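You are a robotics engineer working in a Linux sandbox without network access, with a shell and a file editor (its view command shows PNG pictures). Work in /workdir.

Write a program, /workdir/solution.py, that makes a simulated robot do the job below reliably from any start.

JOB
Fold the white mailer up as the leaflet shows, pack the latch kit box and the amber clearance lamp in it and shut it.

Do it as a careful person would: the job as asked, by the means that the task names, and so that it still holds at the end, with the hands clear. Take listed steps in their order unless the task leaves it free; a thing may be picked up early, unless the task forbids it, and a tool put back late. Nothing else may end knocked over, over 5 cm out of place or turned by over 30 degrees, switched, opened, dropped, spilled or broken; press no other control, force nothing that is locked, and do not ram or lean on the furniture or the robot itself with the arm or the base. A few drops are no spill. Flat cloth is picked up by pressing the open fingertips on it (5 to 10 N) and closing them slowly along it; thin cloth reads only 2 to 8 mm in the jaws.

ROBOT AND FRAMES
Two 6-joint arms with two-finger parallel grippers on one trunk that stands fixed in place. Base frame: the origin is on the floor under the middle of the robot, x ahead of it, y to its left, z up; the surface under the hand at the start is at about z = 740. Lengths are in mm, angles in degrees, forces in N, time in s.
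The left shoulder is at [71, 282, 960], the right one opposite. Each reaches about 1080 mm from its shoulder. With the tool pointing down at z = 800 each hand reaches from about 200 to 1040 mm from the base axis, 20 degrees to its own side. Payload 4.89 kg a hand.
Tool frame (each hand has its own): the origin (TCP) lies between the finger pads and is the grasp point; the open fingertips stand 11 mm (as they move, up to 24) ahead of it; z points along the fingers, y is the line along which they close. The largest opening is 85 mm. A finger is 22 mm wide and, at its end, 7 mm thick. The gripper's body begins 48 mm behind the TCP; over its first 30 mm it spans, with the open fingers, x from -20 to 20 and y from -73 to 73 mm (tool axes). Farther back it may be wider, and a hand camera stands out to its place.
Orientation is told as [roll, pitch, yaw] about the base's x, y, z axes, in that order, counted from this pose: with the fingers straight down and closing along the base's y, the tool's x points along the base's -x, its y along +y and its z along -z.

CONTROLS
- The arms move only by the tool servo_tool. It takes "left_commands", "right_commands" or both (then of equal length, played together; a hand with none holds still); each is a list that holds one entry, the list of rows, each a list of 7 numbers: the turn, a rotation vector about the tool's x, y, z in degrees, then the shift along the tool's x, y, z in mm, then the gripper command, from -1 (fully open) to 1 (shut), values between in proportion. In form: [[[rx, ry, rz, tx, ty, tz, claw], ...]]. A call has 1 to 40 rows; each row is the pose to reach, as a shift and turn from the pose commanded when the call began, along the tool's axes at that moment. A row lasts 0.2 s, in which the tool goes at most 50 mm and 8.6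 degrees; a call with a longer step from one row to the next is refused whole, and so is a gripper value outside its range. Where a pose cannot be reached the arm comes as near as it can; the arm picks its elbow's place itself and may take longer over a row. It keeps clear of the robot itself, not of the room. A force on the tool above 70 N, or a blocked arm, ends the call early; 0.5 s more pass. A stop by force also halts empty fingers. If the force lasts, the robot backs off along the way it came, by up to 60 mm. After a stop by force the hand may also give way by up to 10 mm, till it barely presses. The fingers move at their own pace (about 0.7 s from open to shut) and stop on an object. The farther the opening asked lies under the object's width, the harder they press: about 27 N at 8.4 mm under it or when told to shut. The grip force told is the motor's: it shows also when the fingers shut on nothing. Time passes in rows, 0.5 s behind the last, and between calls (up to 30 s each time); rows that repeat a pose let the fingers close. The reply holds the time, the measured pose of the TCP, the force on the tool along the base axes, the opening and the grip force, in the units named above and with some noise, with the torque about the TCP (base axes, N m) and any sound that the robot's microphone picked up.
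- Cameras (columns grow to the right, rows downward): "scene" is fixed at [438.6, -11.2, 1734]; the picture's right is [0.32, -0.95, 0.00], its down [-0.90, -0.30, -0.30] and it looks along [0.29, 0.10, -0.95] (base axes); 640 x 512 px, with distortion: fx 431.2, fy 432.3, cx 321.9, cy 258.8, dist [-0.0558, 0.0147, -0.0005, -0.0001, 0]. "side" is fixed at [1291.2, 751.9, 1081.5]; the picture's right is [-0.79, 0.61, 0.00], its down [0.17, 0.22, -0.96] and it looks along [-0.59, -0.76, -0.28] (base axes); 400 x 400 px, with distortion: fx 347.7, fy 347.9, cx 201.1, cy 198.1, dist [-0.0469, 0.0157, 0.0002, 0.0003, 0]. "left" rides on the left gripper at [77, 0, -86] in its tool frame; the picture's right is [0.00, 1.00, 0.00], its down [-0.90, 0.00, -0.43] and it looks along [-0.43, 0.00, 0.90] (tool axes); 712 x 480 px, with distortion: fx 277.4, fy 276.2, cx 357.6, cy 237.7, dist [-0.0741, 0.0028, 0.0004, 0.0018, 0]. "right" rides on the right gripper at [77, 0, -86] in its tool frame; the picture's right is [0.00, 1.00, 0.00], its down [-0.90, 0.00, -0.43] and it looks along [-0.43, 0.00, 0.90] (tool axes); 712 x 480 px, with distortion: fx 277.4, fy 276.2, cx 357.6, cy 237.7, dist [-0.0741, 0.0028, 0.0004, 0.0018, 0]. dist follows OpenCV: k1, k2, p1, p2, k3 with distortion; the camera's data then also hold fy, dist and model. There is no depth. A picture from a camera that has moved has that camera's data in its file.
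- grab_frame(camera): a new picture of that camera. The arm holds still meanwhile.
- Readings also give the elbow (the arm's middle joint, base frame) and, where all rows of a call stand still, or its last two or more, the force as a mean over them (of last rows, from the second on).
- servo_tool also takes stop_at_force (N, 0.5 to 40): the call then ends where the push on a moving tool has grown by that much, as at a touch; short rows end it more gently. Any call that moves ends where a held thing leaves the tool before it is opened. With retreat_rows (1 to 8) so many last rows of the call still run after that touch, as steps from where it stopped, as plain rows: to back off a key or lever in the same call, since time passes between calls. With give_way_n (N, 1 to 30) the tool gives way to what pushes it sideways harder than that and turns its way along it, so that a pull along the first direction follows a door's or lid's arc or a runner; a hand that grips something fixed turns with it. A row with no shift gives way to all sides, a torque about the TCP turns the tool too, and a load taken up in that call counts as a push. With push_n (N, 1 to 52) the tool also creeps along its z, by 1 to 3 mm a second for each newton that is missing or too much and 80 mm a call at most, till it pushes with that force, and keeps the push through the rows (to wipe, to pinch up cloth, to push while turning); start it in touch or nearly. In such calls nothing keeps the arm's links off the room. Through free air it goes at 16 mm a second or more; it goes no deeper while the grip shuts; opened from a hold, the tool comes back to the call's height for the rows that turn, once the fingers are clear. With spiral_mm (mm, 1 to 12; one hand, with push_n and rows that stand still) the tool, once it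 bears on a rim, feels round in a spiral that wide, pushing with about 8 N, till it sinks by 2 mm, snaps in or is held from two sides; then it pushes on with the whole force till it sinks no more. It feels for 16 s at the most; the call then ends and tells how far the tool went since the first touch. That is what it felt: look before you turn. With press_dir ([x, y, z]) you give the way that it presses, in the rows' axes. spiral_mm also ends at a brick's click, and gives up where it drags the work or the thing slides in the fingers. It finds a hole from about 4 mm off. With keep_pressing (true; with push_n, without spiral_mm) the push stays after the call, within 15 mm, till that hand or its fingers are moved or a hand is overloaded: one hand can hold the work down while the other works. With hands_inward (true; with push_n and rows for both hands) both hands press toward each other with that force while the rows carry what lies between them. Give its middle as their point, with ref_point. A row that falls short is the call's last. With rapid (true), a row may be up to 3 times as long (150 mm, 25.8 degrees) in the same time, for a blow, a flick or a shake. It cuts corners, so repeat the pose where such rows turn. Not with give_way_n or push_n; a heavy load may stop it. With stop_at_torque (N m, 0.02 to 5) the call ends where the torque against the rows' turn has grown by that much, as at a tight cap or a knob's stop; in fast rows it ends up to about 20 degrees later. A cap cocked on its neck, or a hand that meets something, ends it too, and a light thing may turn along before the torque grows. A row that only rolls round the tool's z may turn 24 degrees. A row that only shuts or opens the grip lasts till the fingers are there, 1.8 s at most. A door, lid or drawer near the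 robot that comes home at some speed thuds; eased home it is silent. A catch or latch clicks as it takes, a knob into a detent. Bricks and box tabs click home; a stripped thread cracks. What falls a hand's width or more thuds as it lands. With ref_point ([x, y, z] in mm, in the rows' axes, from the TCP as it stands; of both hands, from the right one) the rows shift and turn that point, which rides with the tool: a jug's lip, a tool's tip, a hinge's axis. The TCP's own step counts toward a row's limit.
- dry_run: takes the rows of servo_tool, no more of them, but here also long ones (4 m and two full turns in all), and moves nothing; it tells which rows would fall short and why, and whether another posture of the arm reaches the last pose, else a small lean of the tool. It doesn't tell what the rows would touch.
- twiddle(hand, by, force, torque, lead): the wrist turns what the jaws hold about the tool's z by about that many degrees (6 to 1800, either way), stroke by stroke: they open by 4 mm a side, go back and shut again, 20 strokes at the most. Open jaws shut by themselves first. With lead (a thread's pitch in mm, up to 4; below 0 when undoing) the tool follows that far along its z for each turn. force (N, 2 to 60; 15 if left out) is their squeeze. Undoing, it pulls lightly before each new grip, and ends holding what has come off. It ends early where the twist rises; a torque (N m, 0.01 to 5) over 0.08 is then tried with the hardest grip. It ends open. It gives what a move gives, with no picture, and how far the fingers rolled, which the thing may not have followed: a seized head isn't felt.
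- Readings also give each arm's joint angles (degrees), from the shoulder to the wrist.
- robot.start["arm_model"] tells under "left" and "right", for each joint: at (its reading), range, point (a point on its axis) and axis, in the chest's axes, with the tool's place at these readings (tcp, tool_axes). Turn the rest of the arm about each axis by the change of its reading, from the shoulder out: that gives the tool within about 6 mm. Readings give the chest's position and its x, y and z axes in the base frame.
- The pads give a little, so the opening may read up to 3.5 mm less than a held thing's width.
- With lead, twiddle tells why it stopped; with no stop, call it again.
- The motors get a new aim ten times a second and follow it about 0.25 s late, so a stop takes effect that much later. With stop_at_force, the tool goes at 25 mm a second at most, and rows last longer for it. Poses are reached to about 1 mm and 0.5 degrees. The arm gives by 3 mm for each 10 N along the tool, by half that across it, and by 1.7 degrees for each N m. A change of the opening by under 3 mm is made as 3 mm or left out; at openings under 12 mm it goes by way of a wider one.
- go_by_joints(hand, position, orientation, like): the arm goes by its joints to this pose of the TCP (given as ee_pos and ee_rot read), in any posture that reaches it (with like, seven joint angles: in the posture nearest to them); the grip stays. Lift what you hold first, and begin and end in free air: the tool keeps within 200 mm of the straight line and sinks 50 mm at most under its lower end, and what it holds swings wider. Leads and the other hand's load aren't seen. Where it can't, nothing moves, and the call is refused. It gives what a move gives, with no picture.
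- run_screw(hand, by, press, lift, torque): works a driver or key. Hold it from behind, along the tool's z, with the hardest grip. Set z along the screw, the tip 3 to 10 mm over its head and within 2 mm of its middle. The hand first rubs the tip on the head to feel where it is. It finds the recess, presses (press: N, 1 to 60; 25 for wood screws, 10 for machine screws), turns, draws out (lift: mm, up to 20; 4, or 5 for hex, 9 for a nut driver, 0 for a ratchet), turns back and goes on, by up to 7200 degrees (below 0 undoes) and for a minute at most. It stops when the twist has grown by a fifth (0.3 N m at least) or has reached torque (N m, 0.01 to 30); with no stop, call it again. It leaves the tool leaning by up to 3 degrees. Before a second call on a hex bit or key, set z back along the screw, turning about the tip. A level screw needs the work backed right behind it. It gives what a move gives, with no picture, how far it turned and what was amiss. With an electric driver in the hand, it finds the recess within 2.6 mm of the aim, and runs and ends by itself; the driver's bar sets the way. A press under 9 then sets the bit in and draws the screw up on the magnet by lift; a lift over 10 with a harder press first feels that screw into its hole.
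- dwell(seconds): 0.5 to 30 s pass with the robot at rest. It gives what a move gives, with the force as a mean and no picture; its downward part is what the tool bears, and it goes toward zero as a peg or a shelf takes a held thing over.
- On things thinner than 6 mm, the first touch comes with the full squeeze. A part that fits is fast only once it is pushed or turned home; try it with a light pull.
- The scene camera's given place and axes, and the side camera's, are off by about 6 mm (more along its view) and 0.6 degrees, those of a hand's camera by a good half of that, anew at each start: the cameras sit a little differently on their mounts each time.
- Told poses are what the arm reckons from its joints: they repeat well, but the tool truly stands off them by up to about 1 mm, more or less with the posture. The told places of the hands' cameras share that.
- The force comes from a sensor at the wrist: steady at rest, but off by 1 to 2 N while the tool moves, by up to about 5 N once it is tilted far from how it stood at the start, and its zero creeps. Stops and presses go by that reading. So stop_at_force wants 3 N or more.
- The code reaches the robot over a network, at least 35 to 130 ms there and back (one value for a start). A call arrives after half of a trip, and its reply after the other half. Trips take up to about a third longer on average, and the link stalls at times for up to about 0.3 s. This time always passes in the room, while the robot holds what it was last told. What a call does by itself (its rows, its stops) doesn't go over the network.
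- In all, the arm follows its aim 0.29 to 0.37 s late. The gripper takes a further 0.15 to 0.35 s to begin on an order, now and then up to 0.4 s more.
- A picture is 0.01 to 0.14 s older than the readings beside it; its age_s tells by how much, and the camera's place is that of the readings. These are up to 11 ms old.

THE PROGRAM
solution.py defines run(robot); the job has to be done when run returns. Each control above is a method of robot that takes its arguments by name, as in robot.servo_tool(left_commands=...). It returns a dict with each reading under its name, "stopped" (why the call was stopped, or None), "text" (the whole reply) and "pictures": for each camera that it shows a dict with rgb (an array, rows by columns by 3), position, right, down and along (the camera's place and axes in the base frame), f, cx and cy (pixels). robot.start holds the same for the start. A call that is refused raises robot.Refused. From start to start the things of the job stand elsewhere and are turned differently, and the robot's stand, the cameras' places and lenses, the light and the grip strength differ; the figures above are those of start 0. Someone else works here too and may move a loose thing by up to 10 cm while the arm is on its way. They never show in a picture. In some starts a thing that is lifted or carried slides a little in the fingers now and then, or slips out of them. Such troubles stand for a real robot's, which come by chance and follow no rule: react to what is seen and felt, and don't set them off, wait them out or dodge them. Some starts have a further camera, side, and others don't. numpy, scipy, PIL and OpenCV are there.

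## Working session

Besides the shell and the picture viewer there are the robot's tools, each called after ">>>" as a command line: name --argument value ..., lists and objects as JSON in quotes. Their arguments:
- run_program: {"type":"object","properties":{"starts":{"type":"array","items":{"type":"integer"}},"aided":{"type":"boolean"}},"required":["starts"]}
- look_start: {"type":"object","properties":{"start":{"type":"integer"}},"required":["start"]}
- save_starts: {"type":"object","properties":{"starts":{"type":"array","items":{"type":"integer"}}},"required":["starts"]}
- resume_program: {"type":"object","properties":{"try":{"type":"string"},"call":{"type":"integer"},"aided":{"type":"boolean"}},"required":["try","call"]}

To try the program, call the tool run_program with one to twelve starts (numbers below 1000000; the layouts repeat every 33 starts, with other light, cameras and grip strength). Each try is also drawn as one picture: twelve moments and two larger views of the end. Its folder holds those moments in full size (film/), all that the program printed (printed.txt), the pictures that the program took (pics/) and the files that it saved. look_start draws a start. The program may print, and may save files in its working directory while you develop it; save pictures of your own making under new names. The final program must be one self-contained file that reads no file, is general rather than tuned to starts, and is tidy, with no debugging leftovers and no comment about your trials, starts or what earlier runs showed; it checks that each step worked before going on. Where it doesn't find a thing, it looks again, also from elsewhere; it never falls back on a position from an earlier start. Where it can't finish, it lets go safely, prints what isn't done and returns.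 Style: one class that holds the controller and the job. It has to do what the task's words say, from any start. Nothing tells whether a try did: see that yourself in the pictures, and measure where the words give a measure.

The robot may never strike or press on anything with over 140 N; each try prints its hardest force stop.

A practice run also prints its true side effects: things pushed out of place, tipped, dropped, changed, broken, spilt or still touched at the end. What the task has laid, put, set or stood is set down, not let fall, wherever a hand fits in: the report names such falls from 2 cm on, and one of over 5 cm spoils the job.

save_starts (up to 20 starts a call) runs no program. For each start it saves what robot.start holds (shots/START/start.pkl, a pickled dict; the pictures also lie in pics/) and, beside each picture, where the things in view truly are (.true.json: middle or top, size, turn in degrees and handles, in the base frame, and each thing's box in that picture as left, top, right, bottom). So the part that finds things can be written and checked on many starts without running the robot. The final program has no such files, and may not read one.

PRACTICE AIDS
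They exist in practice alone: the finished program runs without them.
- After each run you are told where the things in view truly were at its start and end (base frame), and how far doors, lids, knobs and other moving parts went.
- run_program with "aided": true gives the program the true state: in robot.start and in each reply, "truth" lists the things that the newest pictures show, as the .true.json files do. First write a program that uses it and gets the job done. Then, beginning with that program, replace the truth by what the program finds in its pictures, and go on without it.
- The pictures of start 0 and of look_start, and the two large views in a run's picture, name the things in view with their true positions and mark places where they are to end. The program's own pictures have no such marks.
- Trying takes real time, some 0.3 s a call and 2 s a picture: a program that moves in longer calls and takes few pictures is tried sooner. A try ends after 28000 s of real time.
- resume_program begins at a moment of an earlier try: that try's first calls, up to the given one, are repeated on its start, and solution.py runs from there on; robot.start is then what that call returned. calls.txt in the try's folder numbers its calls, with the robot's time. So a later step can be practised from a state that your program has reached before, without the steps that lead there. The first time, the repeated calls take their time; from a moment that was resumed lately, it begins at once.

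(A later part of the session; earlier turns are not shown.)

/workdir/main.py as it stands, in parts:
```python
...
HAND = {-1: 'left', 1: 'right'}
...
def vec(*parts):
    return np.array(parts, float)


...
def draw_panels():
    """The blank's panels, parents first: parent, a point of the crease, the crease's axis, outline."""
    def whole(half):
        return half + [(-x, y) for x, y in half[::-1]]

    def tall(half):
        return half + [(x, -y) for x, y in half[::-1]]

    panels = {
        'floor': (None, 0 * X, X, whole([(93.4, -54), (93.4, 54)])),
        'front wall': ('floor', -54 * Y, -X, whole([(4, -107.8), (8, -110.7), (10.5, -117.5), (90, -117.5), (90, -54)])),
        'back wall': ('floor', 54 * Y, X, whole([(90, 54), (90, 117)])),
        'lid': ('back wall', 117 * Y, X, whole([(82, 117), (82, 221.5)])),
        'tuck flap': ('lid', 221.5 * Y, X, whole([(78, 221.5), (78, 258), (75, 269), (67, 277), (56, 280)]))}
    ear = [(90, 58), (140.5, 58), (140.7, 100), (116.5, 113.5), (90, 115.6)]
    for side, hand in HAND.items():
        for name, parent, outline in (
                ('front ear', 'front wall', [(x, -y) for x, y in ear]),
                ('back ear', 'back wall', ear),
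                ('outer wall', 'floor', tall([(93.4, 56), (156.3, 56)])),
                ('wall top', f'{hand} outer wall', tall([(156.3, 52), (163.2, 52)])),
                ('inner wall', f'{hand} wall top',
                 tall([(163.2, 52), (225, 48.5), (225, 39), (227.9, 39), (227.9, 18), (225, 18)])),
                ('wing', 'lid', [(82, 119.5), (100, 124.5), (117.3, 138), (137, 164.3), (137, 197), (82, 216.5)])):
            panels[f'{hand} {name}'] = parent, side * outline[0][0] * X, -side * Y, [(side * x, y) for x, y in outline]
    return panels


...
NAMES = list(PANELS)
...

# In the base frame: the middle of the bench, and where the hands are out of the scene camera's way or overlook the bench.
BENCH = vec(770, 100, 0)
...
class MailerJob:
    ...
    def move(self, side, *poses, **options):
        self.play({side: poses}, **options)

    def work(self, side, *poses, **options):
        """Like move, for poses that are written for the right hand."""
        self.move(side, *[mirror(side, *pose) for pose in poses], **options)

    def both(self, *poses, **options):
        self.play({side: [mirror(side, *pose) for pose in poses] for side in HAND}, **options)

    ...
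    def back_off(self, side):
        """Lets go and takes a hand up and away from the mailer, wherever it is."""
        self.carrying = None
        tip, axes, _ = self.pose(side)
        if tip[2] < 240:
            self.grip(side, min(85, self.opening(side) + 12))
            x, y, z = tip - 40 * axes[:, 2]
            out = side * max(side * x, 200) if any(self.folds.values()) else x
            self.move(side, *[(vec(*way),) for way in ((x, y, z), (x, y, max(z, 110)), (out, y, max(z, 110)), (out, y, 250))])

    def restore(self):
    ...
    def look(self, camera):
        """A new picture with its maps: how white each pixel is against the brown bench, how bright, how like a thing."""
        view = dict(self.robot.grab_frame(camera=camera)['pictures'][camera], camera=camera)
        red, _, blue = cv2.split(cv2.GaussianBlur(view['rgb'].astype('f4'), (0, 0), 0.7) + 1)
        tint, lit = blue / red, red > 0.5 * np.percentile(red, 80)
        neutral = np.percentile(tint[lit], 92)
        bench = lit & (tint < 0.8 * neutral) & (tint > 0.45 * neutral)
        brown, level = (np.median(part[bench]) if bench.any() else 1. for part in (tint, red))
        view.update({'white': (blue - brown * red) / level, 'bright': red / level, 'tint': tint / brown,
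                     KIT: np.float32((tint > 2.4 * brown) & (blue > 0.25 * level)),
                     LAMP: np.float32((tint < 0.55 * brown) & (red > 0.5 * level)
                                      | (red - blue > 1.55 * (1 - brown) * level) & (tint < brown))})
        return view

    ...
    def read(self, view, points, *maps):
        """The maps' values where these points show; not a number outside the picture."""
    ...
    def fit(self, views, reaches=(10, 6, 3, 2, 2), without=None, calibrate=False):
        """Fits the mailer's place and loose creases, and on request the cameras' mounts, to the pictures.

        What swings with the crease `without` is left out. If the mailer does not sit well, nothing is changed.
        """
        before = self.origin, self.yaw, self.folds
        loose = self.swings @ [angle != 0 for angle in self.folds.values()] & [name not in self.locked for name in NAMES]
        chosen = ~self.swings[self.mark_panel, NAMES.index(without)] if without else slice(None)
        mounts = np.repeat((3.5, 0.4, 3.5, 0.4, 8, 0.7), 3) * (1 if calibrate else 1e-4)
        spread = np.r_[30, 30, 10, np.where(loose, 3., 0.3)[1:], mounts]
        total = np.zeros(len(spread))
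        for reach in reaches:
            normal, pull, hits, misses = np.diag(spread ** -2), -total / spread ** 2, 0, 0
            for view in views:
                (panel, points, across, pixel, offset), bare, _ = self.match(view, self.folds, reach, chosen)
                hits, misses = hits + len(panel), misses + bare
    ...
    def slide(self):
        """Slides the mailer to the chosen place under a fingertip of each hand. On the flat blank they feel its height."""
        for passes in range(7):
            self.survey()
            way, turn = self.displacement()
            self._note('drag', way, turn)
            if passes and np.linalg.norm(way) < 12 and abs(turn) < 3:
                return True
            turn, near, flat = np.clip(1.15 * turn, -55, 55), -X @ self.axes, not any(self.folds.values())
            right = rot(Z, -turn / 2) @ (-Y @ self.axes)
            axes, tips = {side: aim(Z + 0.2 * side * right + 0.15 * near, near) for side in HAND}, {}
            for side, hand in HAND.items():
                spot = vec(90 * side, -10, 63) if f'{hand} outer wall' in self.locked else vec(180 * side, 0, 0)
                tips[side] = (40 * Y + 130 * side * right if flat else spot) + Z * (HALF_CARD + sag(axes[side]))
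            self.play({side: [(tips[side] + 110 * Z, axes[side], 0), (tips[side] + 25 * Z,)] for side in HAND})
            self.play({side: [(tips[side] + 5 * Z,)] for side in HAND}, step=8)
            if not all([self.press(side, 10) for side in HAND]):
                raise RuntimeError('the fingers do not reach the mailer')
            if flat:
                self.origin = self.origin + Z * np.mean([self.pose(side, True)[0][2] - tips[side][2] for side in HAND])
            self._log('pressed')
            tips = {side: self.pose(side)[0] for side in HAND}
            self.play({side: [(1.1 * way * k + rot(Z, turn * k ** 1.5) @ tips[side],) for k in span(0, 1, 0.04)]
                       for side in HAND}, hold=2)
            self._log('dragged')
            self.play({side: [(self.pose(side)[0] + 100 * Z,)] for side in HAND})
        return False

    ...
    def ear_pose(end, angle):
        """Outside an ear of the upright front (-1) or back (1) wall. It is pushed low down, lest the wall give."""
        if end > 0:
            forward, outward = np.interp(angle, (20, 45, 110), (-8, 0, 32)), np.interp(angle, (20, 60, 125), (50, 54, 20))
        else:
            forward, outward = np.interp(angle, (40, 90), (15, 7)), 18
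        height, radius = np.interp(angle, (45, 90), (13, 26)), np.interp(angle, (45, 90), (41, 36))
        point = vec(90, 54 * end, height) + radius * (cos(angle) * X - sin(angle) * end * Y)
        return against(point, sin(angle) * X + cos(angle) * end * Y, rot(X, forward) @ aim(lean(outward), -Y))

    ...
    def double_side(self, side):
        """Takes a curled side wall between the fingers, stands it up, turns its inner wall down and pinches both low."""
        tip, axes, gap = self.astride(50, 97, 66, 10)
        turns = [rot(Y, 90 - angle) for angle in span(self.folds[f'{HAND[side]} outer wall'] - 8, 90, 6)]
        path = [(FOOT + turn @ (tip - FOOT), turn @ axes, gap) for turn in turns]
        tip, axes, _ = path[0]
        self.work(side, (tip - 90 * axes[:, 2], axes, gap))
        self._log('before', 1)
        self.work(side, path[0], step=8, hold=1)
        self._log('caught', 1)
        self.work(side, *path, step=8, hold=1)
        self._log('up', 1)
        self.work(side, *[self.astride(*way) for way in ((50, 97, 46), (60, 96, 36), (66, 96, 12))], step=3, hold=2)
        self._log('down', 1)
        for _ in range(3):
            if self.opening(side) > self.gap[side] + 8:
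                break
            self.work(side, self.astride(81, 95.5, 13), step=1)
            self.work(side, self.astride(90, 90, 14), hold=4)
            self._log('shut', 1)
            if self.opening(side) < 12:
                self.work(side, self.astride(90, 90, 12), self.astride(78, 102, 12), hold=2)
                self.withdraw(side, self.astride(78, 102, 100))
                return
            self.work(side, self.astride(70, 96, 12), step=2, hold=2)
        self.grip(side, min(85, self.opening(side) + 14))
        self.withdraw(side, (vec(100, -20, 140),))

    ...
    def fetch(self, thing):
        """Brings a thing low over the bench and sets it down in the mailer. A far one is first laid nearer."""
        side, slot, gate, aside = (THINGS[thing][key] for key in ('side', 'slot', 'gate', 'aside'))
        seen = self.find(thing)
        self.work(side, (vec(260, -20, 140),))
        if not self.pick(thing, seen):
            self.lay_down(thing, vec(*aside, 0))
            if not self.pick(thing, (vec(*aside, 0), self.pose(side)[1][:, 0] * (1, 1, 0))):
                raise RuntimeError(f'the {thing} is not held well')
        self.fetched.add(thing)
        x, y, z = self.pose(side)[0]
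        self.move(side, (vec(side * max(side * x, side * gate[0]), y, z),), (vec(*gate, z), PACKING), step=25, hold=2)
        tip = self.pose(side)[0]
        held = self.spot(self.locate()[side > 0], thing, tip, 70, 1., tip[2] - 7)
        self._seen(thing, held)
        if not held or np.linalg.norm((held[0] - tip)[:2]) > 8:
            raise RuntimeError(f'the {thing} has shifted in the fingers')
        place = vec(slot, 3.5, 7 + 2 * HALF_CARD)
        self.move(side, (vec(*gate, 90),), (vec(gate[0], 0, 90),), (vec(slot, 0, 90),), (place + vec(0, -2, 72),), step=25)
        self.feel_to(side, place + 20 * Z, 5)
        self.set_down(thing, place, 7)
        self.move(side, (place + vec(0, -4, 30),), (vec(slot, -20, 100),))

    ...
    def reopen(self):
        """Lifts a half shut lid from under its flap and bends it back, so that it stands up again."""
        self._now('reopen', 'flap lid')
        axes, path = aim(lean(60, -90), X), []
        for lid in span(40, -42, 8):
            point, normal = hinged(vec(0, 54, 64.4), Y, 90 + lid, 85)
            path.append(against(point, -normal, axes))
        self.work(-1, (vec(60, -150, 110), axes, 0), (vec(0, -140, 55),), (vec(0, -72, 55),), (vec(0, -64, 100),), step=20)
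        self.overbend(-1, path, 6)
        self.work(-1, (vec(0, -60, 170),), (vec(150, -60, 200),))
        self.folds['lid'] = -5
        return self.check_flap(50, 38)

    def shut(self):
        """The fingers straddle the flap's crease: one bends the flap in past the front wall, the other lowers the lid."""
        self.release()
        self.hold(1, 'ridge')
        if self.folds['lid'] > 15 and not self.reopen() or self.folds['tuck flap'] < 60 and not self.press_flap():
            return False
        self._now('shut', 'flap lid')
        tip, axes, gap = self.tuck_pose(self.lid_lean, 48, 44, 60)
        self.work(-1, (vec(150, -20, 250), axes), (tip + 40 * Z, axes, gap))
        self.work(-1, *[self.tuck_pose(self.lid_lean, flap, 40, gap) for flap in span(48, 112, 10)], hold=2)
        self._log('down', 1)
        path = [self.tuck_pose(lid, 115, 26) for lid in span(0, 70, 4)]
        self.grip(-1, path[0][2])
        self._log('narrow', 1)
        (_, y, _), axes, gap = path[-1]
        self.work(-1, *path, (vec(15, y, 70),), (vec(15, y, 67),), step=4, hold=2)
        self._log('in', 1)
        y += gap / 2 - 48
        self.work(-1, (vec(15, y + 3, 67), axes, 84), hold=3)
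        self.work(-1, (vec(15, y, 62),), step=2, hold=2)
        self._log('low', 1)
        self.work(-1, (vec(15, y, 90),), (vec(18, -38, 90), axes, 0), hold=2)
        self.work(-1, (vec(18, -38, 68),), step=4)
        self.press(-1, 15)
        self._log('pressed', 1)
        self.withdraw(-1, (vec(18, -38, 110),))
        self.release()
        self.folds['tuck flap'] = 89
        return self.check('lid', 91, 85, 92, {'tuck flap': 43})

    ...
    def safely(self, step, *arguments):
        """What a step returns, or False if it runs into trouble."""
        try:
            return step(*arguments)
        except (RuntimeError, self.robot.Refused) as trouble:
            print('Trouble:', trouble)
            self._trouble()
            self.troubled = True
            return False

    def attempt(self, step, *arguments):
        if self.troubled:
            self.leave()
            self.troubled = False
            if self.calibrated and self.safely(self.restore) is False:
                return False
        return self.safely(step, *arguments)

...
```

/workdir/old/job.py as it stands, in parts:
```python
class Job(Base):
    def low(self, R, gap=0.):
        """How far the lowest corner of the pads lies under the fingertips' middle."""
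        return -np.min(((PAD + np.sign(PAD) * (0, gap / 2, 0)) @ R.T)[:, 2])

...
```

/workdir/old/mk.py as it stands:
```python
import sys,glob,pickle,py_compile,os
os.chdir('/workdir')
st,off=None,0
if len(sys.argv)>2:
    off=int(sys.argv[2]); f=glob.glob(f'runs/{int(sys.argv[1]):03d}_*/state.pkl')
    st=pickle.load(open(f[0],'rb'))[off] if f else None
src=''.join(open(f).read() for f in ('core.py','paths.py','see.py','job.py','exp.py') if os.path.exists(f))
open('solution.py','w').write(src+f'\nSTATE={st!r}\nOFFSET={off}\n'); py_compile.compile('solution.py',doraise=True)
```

```bash
cd /workdir; python3 - <<'E'
s=open('main.py').read()
def R(a,b):
    global s
    assert s.count(a)==1,a
    s=s.replace(a,b)
R("""        'front wall': ('floor', -54 * Y, -X, whole([(4, -107.8), (8, -110.7), (10.5, -117.5), (90, -117.5), (90, -54)])),
""","""        'front wall': ('floor', -54 * Y, -X,
                       whole([(4, -107.8), (8, -110.7), (10.5, -117.5), (90, -117.5), (90, -54)])),
""")
R("# In the base frame: the middle of the bench, and where the hands are out of the scene camera's way or overlook the bench.",
  "# In the base frame: the bench's middle, and where the hands are out of the scene camera's way or overlook the bench.")
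R("""            self.move(side, *[(vec(*way),) for way in ((x, y, z), (x, y, max(z, 110)), (out, y, max(z, 110)), (out, y, 250))])
""","""            high = max(z, 110)
            self.move(side, (vec(x, y, z),), (vec(x, y, high),), (vec(out, y, high),), (vec(out, y, 250),))
""")
R('''"""A new picture with its maps: how white each pixel is against the brown bench, how bright, how like a thing."""''',
  '''"""A new picture with maps of how white each pixel is against the brown bench, how bright, how like a thing."""''')
R("""        loose = self.swings @ [angle != 0 for angle in self.folds.values()] & [name not in self.locked for name in NAMES]
""","""        bent = self.swings @ [angle != 0 for angle in self.folds.values()]
        loose = bent & [name not in self.locked for name in NAMES]
""")
R('''"""Slides the mailer to the chosen place under a fingertip of each hand. On the flat blank they feel its height."""''',
  '''"""Slides the mailer to the chosen place under both hands' fingertips, which also feel the blank's height."""''')
R("""            forward, outward = np.interp(angle, (20, 45, 110), (-8, 0, 32)), np.interp(angle, (20, 60, 125), (50, 54, 20))
""","""            forward = np.interp(angle, (20, 45, 110), (-8, 0, 32))
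            outward = np.interp(angle, (20, 60, 125), (50, 54, 20))
""")
R('''"""Takes a curled side wall between the fingers, stands it up, turns its inner wall down and pinches both low."""''',
  '''"""Takes a curled side wall between the fingers, stands it up, turns its inner wall down and pinches both."""''')
R("""        self.move(side, (vec(*gate, 90),), (vec(gate[0], 0, 90),), (vec(slot, 0, 90),), (place + vec(0, -2, 72),), step=25)
""","""        self.move(side, (vec(*gate, 90),), (vec(gate[0], 0, 90),), (vec(slot, 0, 90),), (place + vec(0, -2, 72),),
                  step=25)
""")
R("""        self.work(-1, (vec(60, -150, 110), axes, 0), (vec(0, -140, 55),), (vec(0, -72, 55),), (vec(0, -64, 100),), step=20)
""","""        self.work(-1, (vec(60, -150, 110), axes, 0), (vec(0, -140, 55),), (vec(0, -72, 55),), (vec(0, -64, 100),),
                  step=20)
""")
R('''"""The fingers straddle the flap's crease: one bends the flap in past the front wall, the other lowers the lid."""''',
  '''"""The fingers straddle the flap's crease: one bends the flap in past the front wall, one lowers the lid."""''')
R("""        for side, hand in HAND.items():
            steps += [(f'{verb} the {hand} wall', step, side)
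                      for verb, step in (('bend', self.break_side), ('raise', self.raise_side), ('lock', self.lock_side))]
""","""        for side, hand in HAND.items():
            steps += [(f'bend the {hand} wall', self.break_side, side),
                      (f'raise the {hand} wall', self.raise_side, side),
                      (f'lock the {hand} wall', self.lock_side, side)]
""")
R("        except (RuntimeError, self.robot.Refused) as trouble:","        except Exception as trouble:")
R('''    def attempt(self, step, *arguments):
''','''    def attempt(self, step, *arguments):
        """Tries a step. After any trouble the hands first let go and the mailer is found anew."""
''')
open('main.py','w').write(s)
E
python3 mk.py final; awk 'length>120{print FILENAME": "FNR": "length": "$0}' solution.py; python3 - <<'E'
import ast
t=ast.parse(open('/workdir/solution.py').read())
# unused locals / unused functions
names={n.id for n in ast.walk(t) if isinstance(n,ast.Name) and isinstance(n.ctx,ast.Load)}|{n.attr for n in ast.walk(t) if isinstance(n,ast.Attribute) and isinstance(n.ctx,ast.Load)}
for f in ast.walk(t):
    if isinstance(f,ast.FunctionDef):
        st={n.id for n in ast.walk(f) if isinstance(n,ast.Name) and isinstance(n.ctx,ast.Store)}|{a.arg for a in f.args.args}
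        ld={n.id for n in ast.walk(f) if isinstance(n,ast.Name) and isinstance(n.ctx,ast.Load)}
        u=st-ld-{'_','self'}
        if u: print('unused in',f.name,u)
        if f.name not in names: print('never called',f.name)
for n in t.body:
    if isinstance(n,ast.Assign):
        for x in ast.walk(n.targets[0]):
            if isinstance(x,ast.Name) and x.id not in names: print('unused const',x.id)
E
timeout 500 python3 fake.py 5 650 0 -105 -q
```

```text
never called __init__
unused in fit {'mount'}
['5', '650', '0', '-105'] seconds 837 {'l.armlow': (32, 'raise the back wall/back 1'), 'GRIPPERS': (17, 'shut the lid/shut')}
```

```bash
cd /workdir; cp main.py old/main_068.py; cp solution.py old/solution_068.py
```

```text
(no output)
```

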